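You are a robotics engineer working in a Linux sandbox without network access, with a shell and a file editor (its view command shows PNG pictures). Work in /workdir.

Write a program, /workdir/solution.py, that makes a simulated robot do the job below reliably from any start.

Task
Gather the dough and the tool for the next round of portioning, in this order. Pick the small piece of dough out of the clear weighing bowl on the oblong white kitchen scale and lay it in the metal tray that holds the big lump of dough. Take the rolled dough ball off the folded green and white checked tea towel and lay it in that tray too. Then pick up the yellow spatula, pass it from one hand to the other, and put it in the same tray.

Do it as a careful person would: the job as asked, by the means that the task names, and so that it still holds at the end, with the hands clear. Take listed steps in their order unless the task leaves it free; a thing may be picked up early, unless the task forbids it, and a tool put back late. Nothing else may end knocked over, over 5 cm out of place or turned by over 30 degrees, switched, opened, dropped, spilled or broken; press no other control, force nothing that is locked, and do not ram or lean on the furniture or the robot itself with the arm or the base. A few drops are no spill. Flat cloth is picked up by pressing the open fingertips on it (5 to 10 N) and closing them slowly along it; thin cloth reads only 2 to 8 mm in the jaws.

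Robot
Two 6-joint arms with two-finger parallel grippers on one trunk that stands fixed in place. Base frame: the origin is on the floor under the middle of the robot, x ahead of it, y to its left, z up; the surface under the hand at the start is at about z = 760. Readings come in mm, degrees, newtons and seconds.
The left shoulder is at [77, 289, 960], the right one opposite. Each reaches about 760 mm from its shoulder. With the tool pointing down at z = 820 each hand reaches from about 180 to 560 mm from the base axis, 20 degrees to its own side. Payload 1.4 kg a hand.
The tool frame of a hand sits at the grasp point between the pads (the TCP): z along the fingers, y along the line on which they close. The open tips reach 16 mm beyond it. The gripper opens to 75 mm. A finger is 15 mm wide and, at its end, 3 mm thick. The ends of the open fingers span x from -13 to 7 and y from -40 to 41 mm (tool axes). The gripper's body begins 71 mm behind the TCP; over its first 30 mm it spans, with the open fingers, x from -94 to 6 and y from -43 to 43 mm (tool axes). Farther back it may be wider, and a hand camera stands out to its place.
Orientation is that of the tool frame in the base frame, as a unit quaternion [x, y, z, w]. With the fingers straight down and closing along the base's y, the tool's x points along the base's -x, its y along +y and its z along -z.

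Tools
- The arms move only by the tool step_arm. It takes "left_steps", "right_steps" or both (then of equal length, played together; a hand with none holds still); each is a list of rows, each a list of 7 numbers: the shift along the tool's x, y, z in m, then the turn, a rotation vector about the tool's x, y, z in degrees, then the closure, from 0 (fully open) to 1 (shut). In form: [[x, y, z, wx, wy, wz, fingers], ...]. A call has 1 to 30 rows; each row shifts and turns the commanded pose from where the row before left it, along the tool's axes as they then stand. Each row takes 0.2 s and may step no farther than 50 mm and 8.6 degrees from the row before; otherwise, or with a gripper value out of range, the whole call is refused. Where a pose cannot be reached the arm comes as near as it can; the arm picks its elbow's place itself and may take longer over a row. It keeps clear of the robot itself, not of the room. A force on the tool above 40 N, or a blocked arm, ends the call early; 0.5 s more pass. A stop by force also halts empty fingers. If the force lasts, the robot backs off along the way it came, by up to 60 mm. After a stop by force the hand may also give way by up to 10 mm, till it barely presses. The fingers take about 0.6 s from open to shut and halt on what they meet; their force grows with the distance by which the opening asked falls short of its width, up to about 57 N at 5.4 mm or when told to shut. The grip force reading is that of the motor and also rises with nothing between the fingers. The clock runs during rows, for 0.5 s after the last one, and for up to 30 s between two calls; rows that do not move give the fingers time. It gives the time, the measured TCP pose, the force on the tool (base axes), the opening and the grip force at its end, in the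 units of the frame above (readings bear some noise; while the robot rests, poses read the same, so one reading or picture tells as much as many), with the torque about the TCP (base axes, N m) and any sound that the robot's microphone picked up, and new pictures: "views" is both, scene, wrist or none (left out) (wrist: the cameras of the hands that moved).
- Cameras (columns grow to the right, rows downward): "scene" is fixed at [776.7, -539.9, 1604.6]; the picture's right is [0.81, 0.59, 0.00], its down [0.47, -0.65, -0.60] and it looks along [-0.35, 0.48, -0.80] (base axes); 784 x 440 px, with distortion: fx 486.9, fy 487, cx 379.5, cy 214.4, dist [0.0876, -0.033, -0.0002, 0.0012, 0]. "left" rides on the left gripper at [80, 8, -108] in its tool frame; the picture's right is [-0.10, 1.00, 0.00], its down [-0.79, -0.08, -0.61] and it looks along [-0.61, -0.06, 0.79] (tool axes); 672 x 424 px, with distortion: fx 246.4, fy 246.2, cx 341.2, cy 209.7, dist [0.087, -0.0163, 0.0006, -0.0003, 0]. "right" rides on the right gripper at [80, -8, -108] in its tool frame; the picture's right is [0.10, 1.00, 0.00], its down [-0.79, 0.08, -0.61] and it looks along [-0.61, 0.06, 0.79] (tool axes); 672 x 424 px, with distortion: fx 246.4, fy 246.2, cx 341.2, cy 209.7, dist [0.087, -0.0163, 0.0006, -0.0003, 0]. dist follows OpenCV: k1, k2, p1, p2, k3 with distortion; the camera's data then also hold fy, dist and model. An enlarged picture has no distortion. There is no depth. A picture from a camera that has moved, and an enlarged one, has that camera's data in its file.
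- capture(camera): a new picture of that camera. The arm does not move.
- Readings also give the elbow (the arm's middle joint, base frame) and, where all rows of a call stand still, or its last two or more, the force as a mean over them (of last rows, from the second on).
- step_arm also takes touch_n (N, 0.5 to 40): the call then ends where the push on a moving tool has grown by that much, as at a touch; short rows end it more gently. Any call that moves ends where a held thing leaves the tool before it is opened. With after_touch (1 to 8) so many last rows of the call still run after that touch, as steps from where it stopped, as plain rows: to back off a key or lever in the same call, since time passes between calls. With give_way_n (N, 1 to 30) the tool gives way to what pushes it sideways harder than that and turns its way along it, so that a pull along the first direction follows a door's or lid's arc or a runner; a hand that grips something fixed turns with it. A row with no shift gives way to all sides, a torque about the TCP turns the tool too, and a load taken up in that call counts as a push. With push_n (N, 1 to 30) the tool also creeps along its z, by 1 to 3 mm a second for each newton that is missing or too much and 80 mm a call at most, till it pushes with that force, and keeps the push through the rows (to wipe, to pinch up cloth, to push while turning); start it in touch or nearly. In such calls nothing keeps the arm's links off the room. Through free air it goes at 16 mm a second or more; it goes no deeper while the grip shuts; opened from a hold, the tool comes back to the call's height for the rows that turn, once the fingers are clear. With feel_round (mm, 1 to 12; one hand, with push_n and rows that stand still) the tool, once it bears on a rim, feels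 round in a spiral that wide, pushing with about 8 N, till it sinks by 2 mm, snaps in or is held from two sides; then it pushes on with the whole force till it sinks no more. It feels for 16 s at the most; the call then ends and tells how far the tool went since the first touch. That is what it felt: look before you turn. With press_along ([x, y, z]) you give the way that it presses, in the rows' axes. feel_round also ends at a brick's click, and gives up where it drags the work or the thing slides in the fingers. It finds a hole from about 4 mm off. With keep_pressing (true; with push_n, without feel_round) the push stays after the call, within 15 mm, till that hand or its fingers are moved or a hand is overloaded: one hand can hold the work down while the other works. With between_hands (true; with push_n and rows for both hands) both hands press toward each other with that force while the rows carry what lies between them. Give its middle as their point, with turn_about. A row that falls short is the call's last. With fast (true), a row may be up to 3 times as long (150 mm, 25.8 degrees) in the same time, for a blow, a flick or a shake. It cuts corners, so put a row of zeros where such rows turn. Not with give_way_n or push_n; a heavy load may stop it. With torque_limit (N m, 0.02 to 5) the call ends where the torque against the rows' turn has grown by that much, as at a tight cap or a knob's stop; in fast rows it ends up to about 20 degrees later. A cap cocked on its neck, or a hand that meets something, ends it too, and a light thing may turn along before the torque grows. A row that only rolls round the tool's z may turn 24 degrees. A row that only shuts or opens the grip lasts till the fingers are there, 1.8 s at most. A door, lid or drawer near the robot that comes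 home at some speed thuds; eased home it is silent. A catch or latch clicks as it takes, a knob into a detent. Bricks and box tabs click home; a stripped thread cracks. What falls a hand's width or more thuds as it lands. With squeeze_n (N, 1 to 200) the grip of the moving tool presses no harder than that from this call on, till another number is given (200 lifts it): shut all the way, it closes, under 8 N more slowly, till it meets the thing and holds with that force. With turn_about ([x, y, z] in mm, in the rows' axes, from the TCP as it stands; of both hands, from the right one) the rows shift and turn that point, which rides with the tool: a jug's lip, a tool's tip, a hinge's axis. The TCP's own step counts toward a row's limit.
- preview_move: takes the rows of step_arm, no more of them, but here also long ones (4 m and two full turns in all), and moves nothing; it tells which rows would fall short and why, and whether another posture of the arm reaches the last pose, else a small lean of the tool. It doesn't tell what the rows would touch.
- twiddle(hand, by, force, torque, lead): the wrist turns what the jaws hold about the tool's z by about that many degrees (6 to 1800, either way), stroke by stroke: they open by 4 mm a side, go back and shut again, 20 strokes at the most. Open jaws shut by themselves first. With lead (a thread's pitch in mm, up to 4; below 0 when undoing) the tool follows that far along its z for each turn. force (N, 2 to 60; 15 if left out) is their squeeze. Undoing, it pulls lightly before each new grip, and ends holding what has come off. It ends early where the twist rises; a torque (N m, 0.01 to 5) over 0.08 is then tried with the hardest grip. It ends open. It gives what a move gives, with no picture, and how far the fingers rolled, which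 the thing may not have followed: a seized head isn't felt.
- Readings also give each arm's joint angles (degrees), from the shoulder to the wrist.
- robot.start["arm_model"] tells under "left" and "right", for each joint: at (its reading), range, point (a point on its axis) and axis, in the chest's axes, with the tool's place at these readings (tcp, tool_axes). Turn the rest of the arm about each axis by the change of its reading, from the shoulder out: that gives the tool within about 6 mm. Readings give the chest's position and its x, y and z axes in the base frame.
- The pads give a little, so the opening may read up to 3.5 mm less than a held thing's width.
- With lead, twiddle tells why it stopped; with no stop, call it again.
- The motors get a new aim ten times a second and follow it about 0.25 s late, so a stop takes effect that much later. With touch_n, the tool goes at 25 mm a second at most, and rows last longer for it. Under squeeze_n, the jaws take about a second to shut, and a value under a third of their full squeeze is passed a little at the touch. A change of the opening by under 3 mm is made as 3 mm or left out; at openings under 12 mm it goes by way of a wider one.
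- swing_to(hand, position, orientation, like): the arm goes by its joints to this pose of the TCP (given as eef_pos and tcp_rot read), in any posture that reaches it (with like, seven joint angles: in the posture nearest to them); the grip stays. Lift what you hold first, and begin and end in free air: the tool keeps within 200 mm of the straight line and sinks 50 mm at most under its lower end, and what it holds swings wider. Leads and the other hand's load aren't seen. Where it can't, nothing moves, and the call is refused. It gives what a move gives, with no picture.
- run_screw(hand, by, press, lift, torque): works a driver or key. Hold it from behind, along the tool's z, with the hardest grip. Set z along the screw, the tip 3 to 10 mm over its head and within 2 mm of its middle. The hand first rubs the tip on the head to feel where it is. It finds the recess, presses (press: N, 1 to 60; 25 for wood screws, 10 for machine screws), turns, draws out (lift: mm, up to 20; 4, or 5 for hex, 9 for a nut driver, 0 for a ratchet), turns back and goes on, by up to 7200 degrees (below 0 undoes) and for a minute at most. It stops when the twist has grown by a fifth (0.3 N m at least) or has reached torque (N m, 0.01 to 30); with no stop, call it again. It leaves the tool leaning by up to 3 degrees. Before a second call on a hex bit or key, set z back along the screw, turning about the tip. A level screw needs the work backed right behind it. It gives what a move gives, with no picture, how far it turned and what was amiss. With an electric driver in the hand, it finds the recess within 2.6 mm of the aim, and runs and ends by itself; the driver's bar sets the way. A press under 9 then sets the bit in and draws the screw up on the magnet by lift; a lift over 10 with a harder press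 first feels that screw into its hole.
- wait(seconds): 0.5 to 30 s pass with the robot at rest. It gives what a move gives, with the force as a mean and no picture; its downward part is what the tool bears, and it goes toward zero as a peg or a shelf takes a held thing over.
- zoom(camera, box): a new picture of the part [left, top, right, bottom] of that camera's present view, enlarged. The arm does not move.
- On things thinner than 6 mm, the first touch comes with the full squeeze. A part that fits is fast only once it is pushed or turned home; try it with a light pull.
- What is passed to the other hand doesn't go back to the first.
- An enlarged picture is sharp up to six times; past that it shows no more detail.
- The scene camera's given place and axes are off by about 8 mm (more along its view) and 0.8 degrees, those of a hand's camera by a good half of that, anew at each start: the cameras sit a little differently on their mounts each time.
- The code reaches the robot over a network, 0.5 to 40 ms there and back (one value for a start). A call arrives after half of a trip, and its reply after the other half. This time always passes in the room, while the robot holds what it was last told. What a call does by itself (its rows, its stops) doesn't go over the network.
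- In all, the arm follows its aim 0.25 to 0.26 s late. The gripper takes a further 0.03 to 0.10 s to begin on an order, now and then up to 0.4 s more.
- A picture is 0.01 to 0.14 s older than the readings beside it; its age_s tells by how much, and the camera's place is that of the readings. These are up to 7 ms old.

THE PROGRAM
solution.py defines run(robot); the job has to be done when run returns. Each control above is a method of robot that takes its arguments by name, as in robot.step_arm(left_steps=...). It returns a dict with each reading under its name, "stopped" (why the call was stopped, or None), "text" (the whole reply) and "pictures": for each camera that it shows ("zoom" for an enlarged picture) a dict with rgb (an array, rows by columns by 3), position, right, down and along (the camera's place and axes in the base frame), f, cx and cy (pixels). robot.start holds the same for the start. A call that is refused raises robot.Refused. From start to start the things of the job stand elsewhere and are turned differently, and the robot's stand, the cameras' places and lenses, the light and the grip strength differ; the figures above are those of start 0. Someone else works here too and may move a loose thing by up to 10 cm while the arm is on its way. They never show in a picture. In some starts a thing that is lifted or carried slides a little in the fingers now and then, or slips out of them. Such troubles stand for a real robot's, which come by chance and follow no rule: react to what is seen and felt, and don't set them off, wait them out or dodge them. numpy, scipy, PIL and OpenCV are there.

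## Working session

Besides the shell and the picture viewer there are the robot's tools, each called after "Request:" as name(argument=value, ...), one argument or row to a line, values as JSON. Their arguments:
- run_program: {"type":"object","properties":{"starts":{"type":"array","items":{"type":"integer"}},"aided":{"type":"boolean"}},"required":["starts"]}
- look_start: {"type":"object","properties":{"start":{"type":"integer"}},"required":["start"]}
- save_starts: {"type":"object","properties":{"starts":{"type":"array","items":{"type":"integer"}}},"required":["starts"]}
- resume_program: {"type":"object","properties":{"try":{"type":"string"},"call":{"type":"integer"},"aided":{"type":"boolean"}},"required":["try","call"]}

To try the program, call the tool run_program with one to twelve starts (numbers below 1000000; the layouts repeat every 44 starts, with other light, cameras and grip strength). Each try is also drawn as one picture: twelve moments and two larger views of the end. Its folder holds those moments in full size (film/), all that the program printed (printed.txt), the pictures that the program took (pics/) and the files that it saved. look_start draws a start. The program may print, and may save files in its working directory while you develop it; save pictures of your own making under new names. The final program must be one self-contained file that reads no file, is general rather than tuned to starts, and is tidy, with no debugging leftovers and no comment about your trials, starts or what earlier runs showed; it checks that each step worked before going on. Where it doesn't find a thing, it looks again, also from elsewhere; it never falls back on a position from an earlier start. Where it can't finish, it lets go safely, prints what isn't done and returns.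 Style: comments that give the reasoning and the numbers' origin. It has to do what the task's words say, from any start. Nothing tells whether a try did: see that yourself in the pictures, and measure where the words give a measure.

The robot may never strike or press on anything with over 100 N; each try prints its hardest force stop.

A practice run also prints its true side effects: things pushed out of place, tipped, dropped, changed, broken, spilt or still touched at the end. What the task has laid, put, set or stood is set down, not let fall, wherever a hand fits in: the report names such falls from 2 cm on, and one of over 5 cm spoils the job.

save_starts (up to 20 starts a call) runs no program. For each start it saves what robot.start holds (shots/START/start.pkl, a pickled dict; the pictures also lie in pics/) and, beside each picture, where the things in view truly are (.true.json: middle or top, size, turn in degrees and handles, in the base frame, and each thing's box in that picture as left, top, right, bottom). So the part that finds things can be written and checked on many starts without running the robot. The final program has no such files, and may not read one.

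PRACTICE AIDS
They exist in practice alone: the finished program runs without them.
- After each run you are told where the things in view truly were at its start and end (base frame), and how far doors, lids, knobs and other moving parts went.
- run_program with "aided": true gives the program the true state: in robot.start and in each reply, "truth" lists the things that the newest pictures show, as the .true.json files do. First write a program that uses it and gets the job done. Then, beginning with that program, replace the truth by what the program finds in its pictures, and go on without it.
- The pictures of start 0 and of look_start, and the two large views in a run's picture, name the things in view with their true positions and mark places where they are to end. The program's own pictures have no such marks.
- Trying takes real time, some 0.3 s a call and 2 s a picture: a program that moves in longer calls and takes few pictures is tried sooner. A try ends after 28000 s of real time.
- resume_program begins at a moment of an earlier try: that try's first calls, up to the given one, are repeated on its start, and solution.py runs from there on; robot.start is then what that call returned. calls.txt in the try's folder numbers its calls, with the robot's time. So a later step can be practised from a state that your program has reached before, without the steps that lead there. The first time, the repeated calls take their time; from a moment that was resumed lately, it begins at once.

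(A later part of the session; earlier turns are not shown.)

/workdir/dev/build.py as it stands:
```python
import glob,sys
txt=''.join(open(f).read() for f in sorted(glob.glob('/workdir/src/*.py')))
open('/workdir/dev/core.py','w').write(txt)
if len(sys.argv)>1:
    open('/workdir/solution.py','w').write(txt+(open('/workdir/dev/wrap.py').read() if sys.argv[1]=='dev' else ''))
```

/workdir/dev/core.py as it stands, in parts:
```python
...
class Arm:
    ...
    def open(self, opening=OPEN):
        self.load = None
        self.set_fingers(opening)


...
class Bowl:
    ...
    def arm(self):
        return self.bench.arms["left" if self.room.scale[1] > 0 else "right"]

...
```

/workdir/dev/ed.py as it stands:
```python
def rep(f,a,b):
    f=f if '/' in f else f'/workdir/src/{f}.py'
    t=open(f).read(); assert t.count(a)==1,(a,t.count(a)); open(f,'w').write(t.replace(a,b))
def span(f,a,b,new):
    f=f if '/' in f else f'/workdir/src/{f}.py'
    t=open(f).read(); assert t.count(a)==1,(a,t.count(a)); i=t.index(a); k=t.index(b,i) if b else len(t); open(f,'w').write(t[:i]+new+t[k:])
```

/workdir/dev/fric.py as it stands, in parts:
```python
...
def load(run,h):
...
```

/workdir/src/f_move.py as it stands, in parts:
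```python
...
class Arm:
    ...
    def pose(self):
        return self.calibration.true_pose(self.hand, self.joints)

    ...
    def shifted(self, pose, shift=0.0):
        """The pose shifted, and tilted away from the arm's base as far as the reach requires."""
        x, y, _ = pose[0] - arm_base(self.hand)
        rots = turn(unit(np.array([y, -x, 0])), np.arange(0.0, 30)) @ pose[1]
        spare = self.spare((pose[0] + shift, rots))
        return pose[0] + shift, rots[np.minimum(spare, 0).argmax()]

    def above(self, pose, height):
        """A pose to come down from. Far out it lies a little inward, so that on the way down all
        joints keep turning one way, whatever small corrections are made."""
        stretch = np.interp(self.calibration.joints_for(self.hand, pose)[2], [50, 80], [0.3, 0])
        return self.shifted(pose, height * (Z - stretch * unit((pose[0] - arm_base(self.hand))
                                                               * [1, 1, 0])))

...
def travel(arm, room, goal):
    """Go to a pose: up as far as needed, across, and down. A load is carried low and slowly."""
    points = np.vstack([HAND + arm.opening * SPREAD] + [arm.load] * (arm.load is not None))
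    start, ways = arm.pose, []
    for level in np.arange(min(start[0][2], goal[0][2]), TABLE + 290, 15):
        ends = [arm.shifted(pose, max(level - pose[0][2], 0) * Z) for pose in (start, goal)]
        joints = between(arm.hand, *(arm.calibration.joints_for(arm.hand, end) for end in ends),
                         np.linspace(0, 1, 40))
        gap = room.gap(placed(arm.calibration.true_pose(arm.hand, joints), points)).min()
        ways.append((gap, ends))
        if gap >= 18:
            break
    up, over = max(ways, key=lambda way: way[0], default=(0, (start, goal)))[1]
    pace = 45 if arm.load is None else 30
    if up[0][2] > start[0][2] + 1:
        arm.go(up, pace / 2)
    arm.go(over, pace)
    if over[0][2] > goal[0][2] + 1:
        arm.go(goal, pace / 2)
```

```bash
cd /workdir; cat src/g_plan.py
```

```text
# ---------------------------------------------------------------- planning grips and places
# Costs are in mm of missing room, or what is judged to be as bad as that.

def plan_look(arm, own_view, points, level, tilts, lean=0.0, rolls=(0, -60, 60)):
    """The pose at a level from which a hand's camera sees points best: many, near, from above.

    The hand stays on this side of the points, since tall packets stand behind the things.
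    """
    farthest = np.median(np.linalg.norm((points - arm_base(arm.hand))[:, :2], axis=1))
    azimuth, out, tilt, roll = combinations(
        np.arange(-75, 76, 5), np.arange(200, max(farthest, 260), 20), tilts, rolls)
    places = arm_base(arm.hand) * [1, 1, 0] + np.column_stack(
        [out * cos(azimuth), out * sin(azimuth), level + 0 * out])
    poses = places, pointing(arm.hand, places, tilt, lean, roll)
    cameras = chained(poses, arm.calibration.mounted(arm.hand))
    away = points - cameras[0][:, None]
    shown = own_view.shows(placed(own_view.pose, away @ cameras[1]))
    shown &= ~behind_beam(cameras[0], points)
    # The errors of an unrolled hand are known best, so a roll has to gain a third.
    worth = (shown * -away[..., 2] / (away ** 2).sum(-1)).sum(1) / (1 + abs(roll) / 180)
    allowed = (arm.spare(poses) > 3) & ((places[:, 0] > 240) | (abs(places[:, 1]) > 480))
    return picked(poses, np.where(allowed, worth, -1).argmax())


PAD = np.array([-0.5, 0.0, 9.0])       # where dough sits best: its middle 7 mm in from the tips
DOUGH_RELEASE = 46.0                   # it bulges round the fingers' edges, and would catch on them
TIP_CORNERS = np.array([[-4.0, 0, TIP], [6.5, 0, TIP]])
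STILL = np.zeros(3), np.eye(3)


def plan_dough_grip(arm, room, middle, radius, focus, motion=STILL):
    """The best pose and opening for taking a bit of dough, as (cost, pose, opening).

    Far out the fingers have to tilt to reach, and then the palm comes near the bowl's rim.
    With a motion, the cost is what it would be once the dough and all round it have so moved.
    """
    heading, tilt, bank = combinations(np.arange(-120, 121, 5), np.arange(-36, 67, 3),
                                       np.arange(-20, 21, 5))
    x, y, _ = motion[1].T @ (placed(motion, middle[None])[0] - arm_base(arm.hand))
    rots = turn(Z, atan2(y, x) + heading) @ turn(X, bank) @ turn(Y, -tilt) @ DOWN
    closing = rots[:, :, 1]
    # Lengthwise or askew, a piece needs more opening and may twist out. Leave 7 mm a side.
    extra = 2 * (np.hypot(radius, closing @ focus) - radius)
    opening = 2 * radius + extra + 14
    # The tips must stay off the floor, or they drag: at most 8.5 mm under the middle, 6.5 on
    # cloth. Tilted tips reach lower, so the dough then sits less deep, towards their corner.
    sunk = ((6.5 if room.level(middle) == TOWEL else 8.5) - (opening / 2 + 2.6) * abs(closing[:, 2])
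            + (rots[:, 2] @ (TIP_CORNERS - TIP_CORNERS[1]).T).min(1))
    inward = (PAD - TIP_CORNERS[1]) / 7
    depth = (sunk / (rots[:, 2] @ inward).clip(0.1)).clip(None, 7)
    poses = middle - rotated(rots, TIP_CORNERS[1] + np.outer(depth, inward)), rots
    costs = (strain(arm, chained(motion, poses)) + 0.02 * abs(tilt) + 0.05 * abs(bank)
             + 0.004 * abs(heading) + 0.3 * extra + 0.3 * (7 - depth) ** 2)
    # The last look, from 28 mm higher, should show all of it.
    cameras = chained(poses, arm.calibration.mounted(arm.hand))[0] + 28 * Z
    costs += 5 * behind_beam(cameras, middle + radius * CIRCLE[::3]).any(1)
    best, cost = cheapest(costs, lambda i: room.crowding(arm, picked(poses, i), opening[i]))
    return (cost, None, None) if best is None else (cost, picked(poses, best), opening[best])


RIM_OPENING = 50.0
RIM_GRIP = np.array([-6.0, 0.0, -1.0])         # the middle of a finger's width, 17 mm from its tip


def motion_between(lie, goal):
    return chained(level_pose(goal, 0), undone(level_pose(lie, 0)))


def drawn_in(arm, room, yaw):
    """The bowl's lie 30 mm nearer to an arm. It still stands firm: the plate's radius is 53."""
    return np.r_[room.scale[:2] + 30 * unit(arm_base(arm.hand)[:2] - room.scale[:2]), yaw]


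def plan_bowl_turn(arm, room, *dough):
    """The lie of the bowl, drawn in and turned, that makes dough easiest to take: (cost, lie)."""
    best = np.inf, None
    for angle in sorted(range(-105, 106, 15), key=abs):
        lie, cost = drawn_in(arm, room, room.scale[2] + angle), 0.04 * abs(angle)
        if cost < best[0]:
            cost += plan_dough_grip(arm, room, *dough, motion_between(room.bowl, lie))[0]
        best = min(best, (cost, lie), key=lambda plan: plan[0])
    return best


def plan_stroke(arm, room, goal):
    """How to slide the bowl by its rim as far as one grip allows on the way to a lie.

    It is turned while drawn in, where more of the rim is within reach. Returns the tool's pose
    in the bowl's frame, the move of the tool that lifts it off the rim, and the lies to go through.
    """
    corners = [drawn_in(arm, room, lie[2]) for lie in (room.bowl, goal)]
    way = [room.bowl]
    for corner in corners * int(abs(goal[2] - room.bowl[2]) > 20) + [goal]:
        parts = int(np.ceil(np.linalg.norm(corner - way[-1]) / 16))
        way += list(np.linspace(way[-1], corner, parts + 1)[1:])
    # The fingers straddle the wall, which leans out by 24 degrees at the sides and 31 at the ends.
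    # They come and go along its slope: along themselves they would meet the rim where it curves.
    which, flip, tilt = combinations(np.arange(0, len(BOWL.points), 2), [-90, 90],
                                     np.arange(-35, 11, 5))
    rim = np.column_stack([BOWL.points[which], np.full(len(which), BOWL.level)])
    walls = turn(Z, BOWL.normals[which])
    walls = walls @ turn(Y, atan2((walls[:, :, 0] * rim).sum(1), 205))
    rots = walls @ turn(Z, flip) @ turn(Y, tilt) @ DOWN
    grips, rises = (rim - rots @ RIM_GRIP, rots), 45 * rotated(inverse(rots), walls[:, :, 2])
    poses = [chained(level_pose(lie, 0), grips) for lie in way]
    strains = np.array([np.maximum(strain(arm, pose), strain(arm, chained(pose, (rises, STILL[1]))))
                        for pose in poses])
    covered = np.minimum(np.linalg.norm(np.diff(way, axis=0), axis=1).cumsum(), 200)
    costs = (np.maximum.accumulate(strains)[1:] + 0.04 * abs(tilt + 15)
             + 0.2 * (200 - covered[:, None]))
    best, _ = cheapest(costs.min(0), lambda i: room.crowding(arm, picked(poses[0], i), RIM_OPENING))
    if best is None:
        raise Trouble("the bowl's rim is out of reach")
    return picked(grips, best), (rises[best], STILL[1]), way[1:costs[:, best].argmin() + 2]


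def free_space(room, spots, keep_free):
    """How far the floor round spots is bare, and not kept free for something else."""
    apart = np.linalg.norm((spots[:, None] - keep_free)[..., :2], axis=2)
    return np.minimum(room.space(spots), apart.min(1, initial=np.inf))


def plan_dough_place(arm, room, tray, held_at, keep_free):
    """The best pose for laying down dough, held at a point of the tool, as (cost, pose)."""
    spots = placed(level_pose(tray.lie, TRAY_FLOOR + DOUGH_MIDDLE + 3.5), np.column_stack(
        combinations(*[np.arange(-100.0, 101, 10)] * 2, [0.0])))
    space = free_space(room, spots, keep_free)
    which, tilt, roll = combinations(np.flatnonzero(space > 16), np.arange(0, 61, 5),
                                     np.arange(-60, 61, 30))
    if not len(which):
        return np.inf, None
    rots = pointing(arm.hand, spots[which], tilt, 0.0, roll)
    poses = spots[which] - rots @ held_at, rots
    costs = (strain(arm, poses) + 0.03 * tilt + 0.1 * steepness(rots[:, :, 1])
             + 0.2 * (40 - space[which]).clip(0) + 0.003 * np.linalg.norm(
                 poses[0] - arm.pose[0], axis=1))
    best, cost = cheapest(costs, lambda i: room.crowding(arm, picked(poses, i), DOUGH_RELEASE))
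    return cost, None if best is None else picked(poses, best)


# The handle is free from -16 to 64. One hand takes it by the blade, which is about the centre
# of mass, the other by the ring. Both close on its sides, one from each face of the spatula.
BY_BLADE, BY_RING = 0.0, 48.0
WIDE_PARTS = SPATULA[abs(SPATULA[:, 1]) > 7]
CLAMP = np.vstack([points[points[:, 2] > -30] for points in (finger(12, 1), finger(12, -1))])
HANDLE_OPENING, STANDOFF = 36.0, 55.0
TIP_MIDDLE = np.array([1.0, 0.0, TIP])
OVER = turn(X, 180.0)


def backed(poses, distance):
    return poses[0] - distance * poses[1][..., 2], poses[1]


def raised(poses, height):
    return poses[0] + height * Z, poses[1]


def handle_grips(along, yaw, tilt, lean, depth):
    """Tool poses in the spatula's frame: from above, the tips depth past the handle's middle."""
    rots = turn(X, lean) @ turn(Z, yaw) @ turn(Y, tilt) @ DOWN
    # A tip is 10 mm wide; tilted or leant, its lowest corner is what counts.
    rise = 5 * abs(sin(tilt)) + 9 * abs(sin(lean)) - depth
    return np.column_stack([along + 0 * rise, 0 * rise, rise]) - rots @ TIP_MIDDLE, rots


def leeway(grips, points):
    """How far the fingers, shut on the handle in each of some grips, stay from points."""
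    return cKDTree(points).query(placed(grips, CLAMP))[0].min(-1)


def plan_spatula_grip(arm, room, lying, along, yaw):
    """The best grip for taking the spatula up, as (cost, tool pose in the spatula's frame)."""
    tilt, lean = combinations(np.arange(-30, 51, 5), np.arange(-15, 16, 5))
    grips = handle_grips(along, yaw + 0 * tilt, tilt, lean, 3.5)
    poses = chained(lying, grips)
    costs = (strain(arm, poses) + 0.05 * abs(tilt) + 0.4 * abs(lean)
             + 0.5 * (7 - leeway(grips, WIDE_PARTS)).clip(0))
    # The tips are meant to touch, so judge the room from a little higher.
    best, cost = cheapest(costs, lambda i: room.crowding(
        arm, raised(picked(poses, i), 3), HANDLE_OPENING))
    return cost, None if best is None else picked(grips, best)


def plan_spatula_press(arm, room, lying):
    """The best way to put the shut fingertips on the spatula, as (cost, tool pose in its frame)."""
    along, across, yaw, tilt = combinations(np.arange(-75.0, 80, 15), [-10, 0, 10],
                                            np.arange(0, 360, 15), np.arange(-20, 41, 10))
    rots = turn(Z, yaw) @ turn(Y, tilt) @ DOWN
    presses = np.column_stack([along, across, 0 * along]) - rots @ TIP_MIDDLE, rots
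    poses = chained(lying, presses)
    edge = np.where(along < -25, 20, 6) - abs(across)  # the blade is the easiest to hit
    costs = strain(arm, poses) + 0.05 * abs(tilt) + np.where(edge > 0, 0.2 * (20 - edge), np.inf)
    best, cost = cheapest(costs, lambda i: room.crowding(arm, picked(poses, i), 0.0))
    return cost, None if best is None else picked(presses, best)


def spatula_beds(room, tray):
    """The poses in which the spatula fits on the tray's bare floor, and their costs."""
    x, y, yaw = combinations(*[np.arange(-104.0, 105, 13)] * 2, np.arange(0, 360, 15))
    beds = chained(level_pose(tray.lie, TRAY_FLOOR + 3.5),
                   (np.column_stack([x, y, 0 * x]), turn(Z, yaw)))
    outline = placed(beds, SPATULA[SPATULA[:, 2] < -3])
    inside = tray.holds(outline.reshape(-1, 3)).reshape(outline.shape[:2])
    space = (inside * room.space(outline)).min(1)
    return picked(beds, space > 3), 0.3 * (20 - space[space > 3]).clip(0)


def plan_spatula_place(arm, room, beds, grip):
    """The best pose of the hand for laying the spatula down, as (cost, pose).

    Held from below, it is laid face down. Far out the hand has to lean, and sets the blade
    down on an edge, which leaves it 10 mm to tip at the most.
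    """
    if not len(beds[1]):
        return np.inf, None
    which, roll = combinations(np.arange(len(beds[1])), np.arange(-30, 31, 10))
    flip = 180 * (grip[1][2, 2] > 0)
    lying = chained(picked(beds[0], which), (np.zeros(3), turn(X, roll + flip)))
    tips = np.column_stack(combinations([-4, 6.5], [-13, 13], [TIP]))
    blade = np.column_stack(combinations([-50], [-20, 20], [-2.5, 2.5]))
    lowest = placed(lying, np.vstack([placed(grip, tips), blade]))[..., 2].min(1)
    poses = chained((lying[0] + np.outer(TRAY_FLOOR - lowest, Z), lying[1]), grip)
    costs = strain(arm, poses) + beds[1][which] + 0.12 * abs(roll)
    best, cost = cheapest(costs, lambda i: room.crowding(arm, raised(picked(poses, i), 3), 20.0))
    return cost, None if best is None else picked(poses, best)


def taking_grips(giving):
    """Grips from the other face, with the tips 5 mm past the handle, as (cost, grip).

    One camera tells the distance to 5 mm only, so the fingers keep as far as they can from the
    blade, the ring and, with 4 mm more, the giving fingers.
    """
    face = np.zeros(3), OVER if giving[1][2, 2] < 0 else np.eye(3)
    along = np.arange(-8.0, 60, 2)
    for yaw, tilt in itertools.product([0, 180], range(-20, 41, 10)):
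        grips = chained(face, handle_grips(*combinations(along, yaw, tilt, 0), 8.5))
        free = np.minimum(leeway(grips, WIDE_PARTS), leeway(grips, placed(giving, CLAMP)) - 4)
        grip = picked(grips, free.argmax())
        # The camera sees 90 mm of the spatula on its own side of the fingers, 170 mm beyond.
        blind = grip[0][0] > 20 and grip[1][0, 0] < 0
        if free.max() > 8:
            yield 0.02 * abs(tilt) + 0.4 * max(15 - free.max(), 0) + blind, grip


def plan_meeting(giver, taker, room, giving, taking):
    """Where the hands meet, face to face in front of the robot: (cost, the spatula's pose)."""
    x, y, z, swing, dip, spin = combinations(
        np.arange(300, 501, 50), np.arange(-120, 121, 60), [100, 135, 170],
        *[np.arange(-40, 41, 20)] * 2, np.arange(0, 360, 30))
    rots = turn(Z, swing) @ turn(X, dip - 90 * SIDE[giver.hand]) @ turn(Z, spin)
    meetings = np.column_stack([x, y, TABLE + z]), rots @ OVER if giving[1][2, 2] > 0 else rots
    costs = 0.02 * (z - 100) + 0.01 * (abs(swing) + abs(dip)) + 0.005 * (abs(y) + abs(x - 350))
    stops = [(arm, backed(grip, back)) for arm, grip in ((giver, giving), (taker, taking))
             for back in (0, STANDOFF)]
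    for arm, grip in stops:
        left = np.isfinite(costs)
        if left.any():
            costs[left] += strain(arm, chained(picked(meetings, left), grip), least=4)

    def crowding(i):                   # with 25 mm to spare below, since the hands swing in
        lower = raised(picked(meetings, i), -25)
        return (10 - room.gap(placed(lower, SPATULA)).min(1)).clip(0) + sum(
            room.crowding(arm, chained(lower, grip), OPEN) for arm, grip in stops)

    best, cost = cheapest(costs, crowding)
    return cost, None if best is None else picked(meetings, best)


def plan_pass(room, beds, givings):
    """The best of some (cost, giver, taker, giving grip), with all that follows from it.

    Returns the giver, its grip, the taker's grip and the spatula's pose where they meet.
    """
    options = [(cost + more, giver, taker, giving, taking) for cost, giver, taker, giving in givings
               if giving is not None for more, taking in taking_grips(giving)]
    least, best = np.inf, None
    for cost, giver, taker, giving, taking in sorted(options, key=lambda option: option[0]):
        if cost + 2 < least:           # no meeting is free, so don't hunt for gains under 2
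            cost += plan_spatula_place(taker, room, beds, taking)[0]
        if cost + 2 < least:
            more, meeting = plan_meeting(giver, taker, room, giving, taking)
            if cost + more < least:
                least, best = cost + more, (giver, giving, taking, meeting)
    if least > 30:
        raise Trouble("the hands can't both pass the spatula on and reach the tray with it")
    return best
```

```bash
cd /workdir; cp solution.py /tmp/solution_dev_ok.py; cat > solution.py <<'E'
import numpy as np
def run(robot):
    def show(t, r): print(t, r["right_joint angles"], r["right_eef_pos"], r["right_force"], r["stopped"], r["time"])
    show("start", robot.start)
    print(robot.start["text"][-900:])
    for i in range(3):
        show("still", robot.step_arm(right_steps=[[0,0,0,0,0,0,0.83]]*2))
    show("tiny", robot.step_arm(right_steps=[[0,0,-0.001,0,0,0,0.83]]*2))
    show("still", robot.step_arm(right_steps=[[0,0,0,0,0,0,0.83]]*2))
    show("up", robot.step_arm(right_steps=[[0,0,-0.005,0,0,0,0.83]]*4))
    show("still", robot.step_arm(right_steps=[[0,0,0,0,0,0,0.83]]*2))
E
head -70 runs/055_start288/calls.txt | tail -16 | cut -c1-150
```

```text
55 107.5 s capture
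56 110.6 s step_arm
57 111.6 s wait
58 111.6 s capture
59 114.4 s step_arm
60 115.3 s step_arm
61 116.3 s wait
62 116.3 s capture
63 118.7 s step_arm
64 121.2 s step_arm
65 122.2 s wait
66 122.2 s capture
67 127.7 s step_arm
68 127.7 s capture
69 130.3 s wait
70 130.3 s capture
```

Request:
resume_program(
  try="055_start288",
  call=60,
  aided=true,
)

```text
start 288: the program ran to its end; ended at 122 s after 7 calls; force stops 2, the hardest at 40 N; side effects: piece is still touched; picture: runs/056_start288/film.png
truly, at the start (base frame, mm): dough piece middle [643.0, -336.0, 812.0]; work tray top [608.0, -81.0, 763.0], turned -86.0 degrees; dough ball middle [380.0, -230.0, 786.0]; spatula middle [273.0, 120.0, 763.0], turned -68.0 degrees; work tray middle [608.0, -81.0, 774.0], turned -86.0 degrees; folded tea towel middle [355.0, -205.0, 768.0], turned -90.0 degrees; dough ball middle [514.0, 148.0, 773.0]; scale zero button middle [532.0, -328.0, 787.0], slid to -0.0 (shut 0.0, open 2.0); dough ball middle [574.0, 97.0, 774.0]; dough ball middle [561.0, 145.0, 774.0]; scale power button middle [604.0, -277.0, 787.0], slid to -0.0 (shut 0.0, open 2.0); dough piece middle [617.0, -97.0, 773.0]; dough ball middle [561.0, 195.0, 772.0]; dough piece middle [601.0, -21.0, 770.0]; dough piece middle [637.0, -125.0, 771.0]; dough piece middle [647.0, -100.0, 772.0]
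truly, at the end (base frame, mm): dough piece middle [593.0, -332.0, 871.0]; work tray top [608.0, -81.0, 763.0], turned -86.0 degrees; dough ball middle [380.0, -230.0, 786.0]; spatula middle [273.0, 120.0, 763.0], turned -68.0 degrees; work tray middle [608.0, -81.0, 774.0], turned -86.0 degrees; weighing bowl middle [626.0, -380.0, 833.0], turned -146.0 degrees; kitchen scale middle [604.0, -354.0, 780.0], turned -144.0 degrees; scale power button middle [604.0, -277.0, 787.0], slid to -0.0 (shut 0.0, open 2.0); scale zero button middle [532.0, -328.0, 787.0], slid to -0.0 (shut 0.0, open 2.0); round scale tare button middle [724.0, -406.0, 782.0], slid to -0.0 (shut 0.0, open 2.0); round scale power button middle [742.0, -387.0, 782.0], slid to -0.0 (shut 0.0, open 2.0); dough piece middle [675.0, -142.0, 770.0]; dough piece middle [637.0, -125.0, 771.0]; round scale middle [781.0, -443.0, 774.0], turned -134.0 degrees; flour bowl middle [797.0, -458.0, 816.0], turned -85.0 degrees; dough piece middle [680.0, -116.0, 771.0]
truly, parts that move: scale zero button slides from 0 (shut) to 2 (open) mm: -0 at the start, -0 to -0 on the way, -0 at the end; scale power button slides from 0 (shut) to 2 (open) mm: -0 at the start, -0 to -0 on the way, -0 at the end; round scale tare button slides from 0 (shut) to 2 (open) mm: -0 at the start, -0 to -0 on the way, -0 at the end; round scale power button slides from 0 (shut) to 2 (open) mm: -0 at the start, -0 to -0 on the way, -0 at the end
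start [-7.4, 62.9, 0.0, 30.7, 65.2, 68.2, -39.6] [618.2, -336.0, 890.2] [-13.5, 2.7, -8.9] stopped in row 3 (right hand): the force on the tool passed its limit at 40 N (the readings are from after the stop); the commanded pose is now the measured one 115.3
p_rot: [-0.386, 0.922, -0.021, 0.016]
left_force: [0.3, 0.2, 1.0]
left_ft_torque: [-0.02, 0.01, 0.02]
left_gripper_width: 74.9
left_grasp_force: 0.0
left_joint angles: [-45.0, 0.4, 0.0, 95.3, 83.6, 87.1, 0.5]
left_elbow: [75.1, 315.1, 1223.9]
right_eef_pos: [618.2, -336.0, 890.2]
right_tcp_rot: [-0.301, 0.918, 0.098, 0.24]
right_force: [-13.5, 2.7, -8.9]
right_ft_torque: [0.01, 0.06, 0.0]
right_gripper_width: 12.9
right_grasp_force: 0.8
right_joint angles: [-7.4, 62.9, 0.0, 30.7, 65.2, 68.2, -39.6]
right_elbow: [313.0, -332.9, 1079.9]
right joints allow a turn about the tool's z of: [10.0, -70.0]
chest position: [0.0, -0.0, 960.1]
chest axes: [[1.0, 0.0, 0.0], [0.0, 1.0, 0.0], [0.0, 0.0, 1.0]]
stops so far: 1, the hardest at 40 N
stopped in row 3 (right hand): the force on the tool passed its limit at 40 N (the readings are from after the stop); the commanded pose is now the measured one
still [-7.4, 62.8, 0.0, 31.2, 64.8, 68.2, -39.6] [618.1, -336.1, 888.3] [-20.3, 3.4, -9.3] None 116.2
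still [-7.4, 62.8, 0.0, 31.2, 64.8, 68.2, -39.6] [618.2, -336.1, 888.4] [-20.2, 3.6, -9.8] None 117.2
still [-7.4, 62.8, 0.0, 31.2, 64.8, 68.2, -39.6] [618.2, -336.1, 888.6] [-19.8, 2.3, -10.2] None 118.1
tiny [-7.4, 64.0, 0.0, 31.1, 65.2, 68.3, -39.6] [615.1, -336.3, 877.4] [11.9, -2.4, 0.4] stopped in row 2 (right hand): the force on the tool passed its limit at 40 N (the readings are from after the stop); the commanded pose is now the measured one 119.2
still [-7.4, 64.5, 0.0, 31.0, 65.3, 68.3, -39.6] [614.3, -336.2, 872.8] [14.2, -2.8, 0.8] None 120.1
up [-7.8, 62.1, 0.0, 30.7, 67.3, 68.3, -40.0] [610.4, -339.9, 895.3] [1.8, 0.7, -2.6] None 121.4
still [-7.8, 62.1, 0.0, 30.7, 67.3, 68.3, -40.0] [610.4, -340.0, 895.4] [2.1, 0.7, -1.6] None 122.3
```

```bash
cd /workdir; python - <<'E'
import pickle
rec=pickle.load(open('runs/055_start288/rec.pkl','rb'))
rows=rec[63][1]['right_steps']
print(rec[60][2]['text'][-400:]); print(rec[63][2]['text'][-500:]); print(rec[64][2]['text'][-500:])
open('solution.py','w').write('''import numpy as np
ROWS=%r
def run(robot):
    def show(t, r): print(t, r["right_joint angles"], r["right_eef_pos"], r["right_force"], r["stopped"], r["time"])
    show("start", robot.start)
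    show("still", robot.step_arm(right_steps=[[0,0,0,0,0,0,0.83]]*2))
    show("63", robot.step_arm(right_steps=ROWS))
    show("still", robot.step_arm(right_steps=[[0,0,0,0,0,0,0.83]]*2))
''' % rows)
E
```

```text
.6]
right_elbow: [313.0, -333.0, 1080.1]
right joints allow a turn about the tool's z of: [10.0, -70.0]
chest position: [0.0, -0.0, 960.1]
chest axes: [[1.0, 0.0, 0.0], [0.0, 1.0, 0.0], [0.0, 0.0, 1.0]]
stops so far: 1, the hardest at 40 N
stopped in row 3 (right hand): the force on the tool passed its limit at 40 N (the readings are from after the stop); the commanded pose is now the measured one
.1]
right_eef_pos: [631.5, -337.7, 974.4]
right_tcp_rot: [-0.314, 0.891, 0.062, 0.321]
right_force: [0.2, 0.8, 1.2]
right_ft_torque: [-0.03, -0.1, 0.01]
right_gripper_width: 12.9
right_grasp_force: 0.5
right_joint angles: [-7.5, 55.3, 0.0, 28.9, 64.0, 67.7, -39.9]
right_elbow: [295.1, -330.9, 1110.2]
right joints allow a turn about the tool's z of: [10.0, -70.0]
chest position: [0.0, -0.0, 960.1]
chest axes: [[1.0, 0.0, 0.0], [0.0, 1.0, 0.0], [0.0, 0.0, 1.0]]
stops so far: 1, the hardest at 40 N
th: 12.9
right_grasp_force: 0.4
right_joint angles: [-4.2, 55.6, 0.0, 29.0, 68.3, 71.5, -23.5]
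right_elbow: [296.9, -317.0, 1109.0]
right joints allow a turn about the tool's z of: [140.0, -90.0]
chest position: [0.1, -0.0, 960.1]
chest axes: [[1.0, 0.0, -0.0001], [0.0, 1.0, 0.0], [0.0001, 0.0, 1.0]]
stops so far: 2, the hardest at 40 N
stopped in row 10 (right hand): the force on the tool passed its limit at 40 N (the readings are from after the stop); the commanded pose is now the measured one
```

Request:
resume_program(
  try="055_start288",
  call=60,
  aided=true,
)

```text
start 288: the program ran to its end; ended at 118 s after 3 calls; force stops 2, the hardest at 40 N; side effects: piece is still touched; picture: runs/057_start288/film.png
truly, at the start (base frame, mm): dough piece middle [643.0, -336.0, 812.0]; work tray top [608.0, -81.0, 763.0], turned -86.0 degrees; dough ball middle [380.0, -230.0, 786.0]; spatula middle [273.0, 120.0, 763.0], turned -68.0 degrees; work tray middle [608.0, -81.0, 774.0], turned -86.0 degrees; folded tea towel middle [355.0, -205.0, 768.0], turned -90.0 degrees; dough ball middle [514.0, 148.0, 773.0]; scale zero button middle [532.0, -328.0, 787.0], slid to -0.0 (shut 0.0, open 2.0); dough ball middle [574.0, 97.0, 774.0]; dough ball middle [561.0, 145.0, 774.0]; scale power button middle [604.0, -277.0, 787.0], slid to -0.0 (shut 0.0, open 2.0); dough piece middle [617.0, -97.0, 773.0]; dough ball middle [561.0, 195.0, 772.0]; dough piece middle [601.0, -21.0, 770.0]; dough piece middle [637.0, -125.0, 771.0]; dough piece middle [647.0, -100.0, 772.0]
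truly, at the end (base frame, mm): dough piece middle [597.0, -330.0, 851.0]; work tray top [608.0, -81.0, 763.0], turned -86.0 degrees; dough ball middle [380.0, -230.0, 786.0]; spatula middle [273.0, 120.0, 763.0], turned -68.0 degrees; work tray middle [608.0, -81.0, 774.0], turned -86.0 degrees; weighing bowl middle [626.0, -380.0, 833.0], turned -146.0 degrees; kitchen scale middle [604.0, -354.0, 780.0], turned -144.0 degrees; scale power button middle [604.0, -277.0, 787.0], slid to -0.0 (shut 0.0, open 2.0); scale zero button middle [532.0, -328.0, 787.0], slid to -0.0 (shut 0.0, open 2.0); round scale tare button middle [724.0, -406.0, 782.0], slid to -0.0 (shut 0.0, open 2.0); round scale power button middle [742.0, -387.0, 782.0], slid to -0.0 (shut 0.0, open 2.0); dough piece middle [675.0, -142.0, 770.0]; dough piece middle [637.0, -125.0, 771.0]; round scale middle [781.0, -443.0, 774.0], turned -134.0 degrees; flour bowl middle [797.0, -458.0, 816.0], turned -85.0 degrees; dough piece middle [680.0, -116.0, 771.0]
truly, parts that move: scale zero button slides from 0 (shut) to 2 (open) mm: -0 at the start, -0 to -0 on the way, -0 at the end; scale power button slides from 0 (shut) to 2 (open) mm: -0 at the start, -0 to -0 on the way, -0 at the end; round scale tare button slides from 0 (shut) to 2 (open) mm: -0 at the start, -0 to -0 on the way, -0 at the end; round scale power button slides from 0 (shut) to 2 (open) mm: -0 at the start, -0 to -0 on the way, -0 at the end
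start [-7.4, 62.9, 0.0, 30.7, 65.2, 68.2, -39.6] [618.2, -336.0, 890.2] [-13.5, 2.7, -8.9] stopped in row 3 (right hand): the force on the tool passed its limit at 40 N (the readings are from after the stop); the commanded pose is now the measured one 115.3
still [-7.4, 62.8, 0.0, 31.2, 64.8, 68.2, -39.6] [618.1, -336.1, 888.3] [-20.3, 3.4, -9.3] None 116.2
63 [-7.4, 63.4, 0.0, 32.2, 65.3, 68.2, -39.6] [612.0, -335.9, 877.7] [-2.7, 1.2, -1.3] stopped in row 2 (right hand): the force on the tool passed its limit at 40 N (the readings are from after the stop); the commanded pose is now the measured one 117.1
still [-7.4, 64.1, 0.0, 31.5, 65.1, 68.1, -39.6] [614.4, -335.5, 874.9] [13.8, -2.7, 0.7] None 118.0
```

```bash
cd /workdir; cp -r src src_bak7; cat > /tmp/e.py <<'E'
from ed import *
rep('f_move', """        ends = [arm.shifted(pose, max(level - pose[0][2], 0) * Z) for pose in (start, goal)]""",
 """        ends = [arm.above(pose, max(level - pose[0][2], 0)) for pose in (start, goal)]""")
rep('f_move', '''        """A pose to come down from. Far out it lies a little inward, so that on the way down all
        joints keep turning one way, whatever small corrections are made."""''',
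'''        """A pose to come down from or to rise to.

        Far out it lies a little inward. All joints then keep turning one way, whatever small
        corrections are made, and the elbow stays bent: straight, its friction can read as 40 N.
        """''')
E
cd dev; PYTHONPATH=. python /tmp/e.py; cd ..; python dev/build.py dev; awk 'length>100' src/*.py; sed -n 60,85p src/f_move.py
```

```text
    def spare(self, pose):
        return spare_travel(self.calibration.joints_for(self.hand, pose))

    def shifted(self, pose, shift=0.0):
        """The pose shifted, and tilted away from the arm's base as far as the reach requires."""
        x, y, _ = pose[0] - arm_base(self.hand)
        rots = turn(unit(np.array([y, -x, 0])), np.arange(0.0, 30)) @ pose[1]
        spare = self.spare((pose[0] + shift, rots))
        return pose[0] + shift, rots[np.minimum(spare, 0).argmax()]

    def above(self, pose, height):
        """A pose to come down from or to rise to.

        Far out it lies a little inward. All joints then keep turning one way, whatever small
        corrections are made, and the elbow stays bent: straight, its friction can read as 40 N.
        """
        stretch = np.interp(self.calibration.joints_for(self.hand, pose)[2], [50, 80], [0.3, 0])
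        return self.shifted(pose, height * (Z - stretch * unit((pose[0] - arm_base(self.hand))
                                                               * [1, 1, 0])))

    def play(self, aims, **options):
        """Command joints one after another, and rest a row, so that the arm has settled.

        Returns False if the call ended early without a mishap, as when a row fell short.
        """
```

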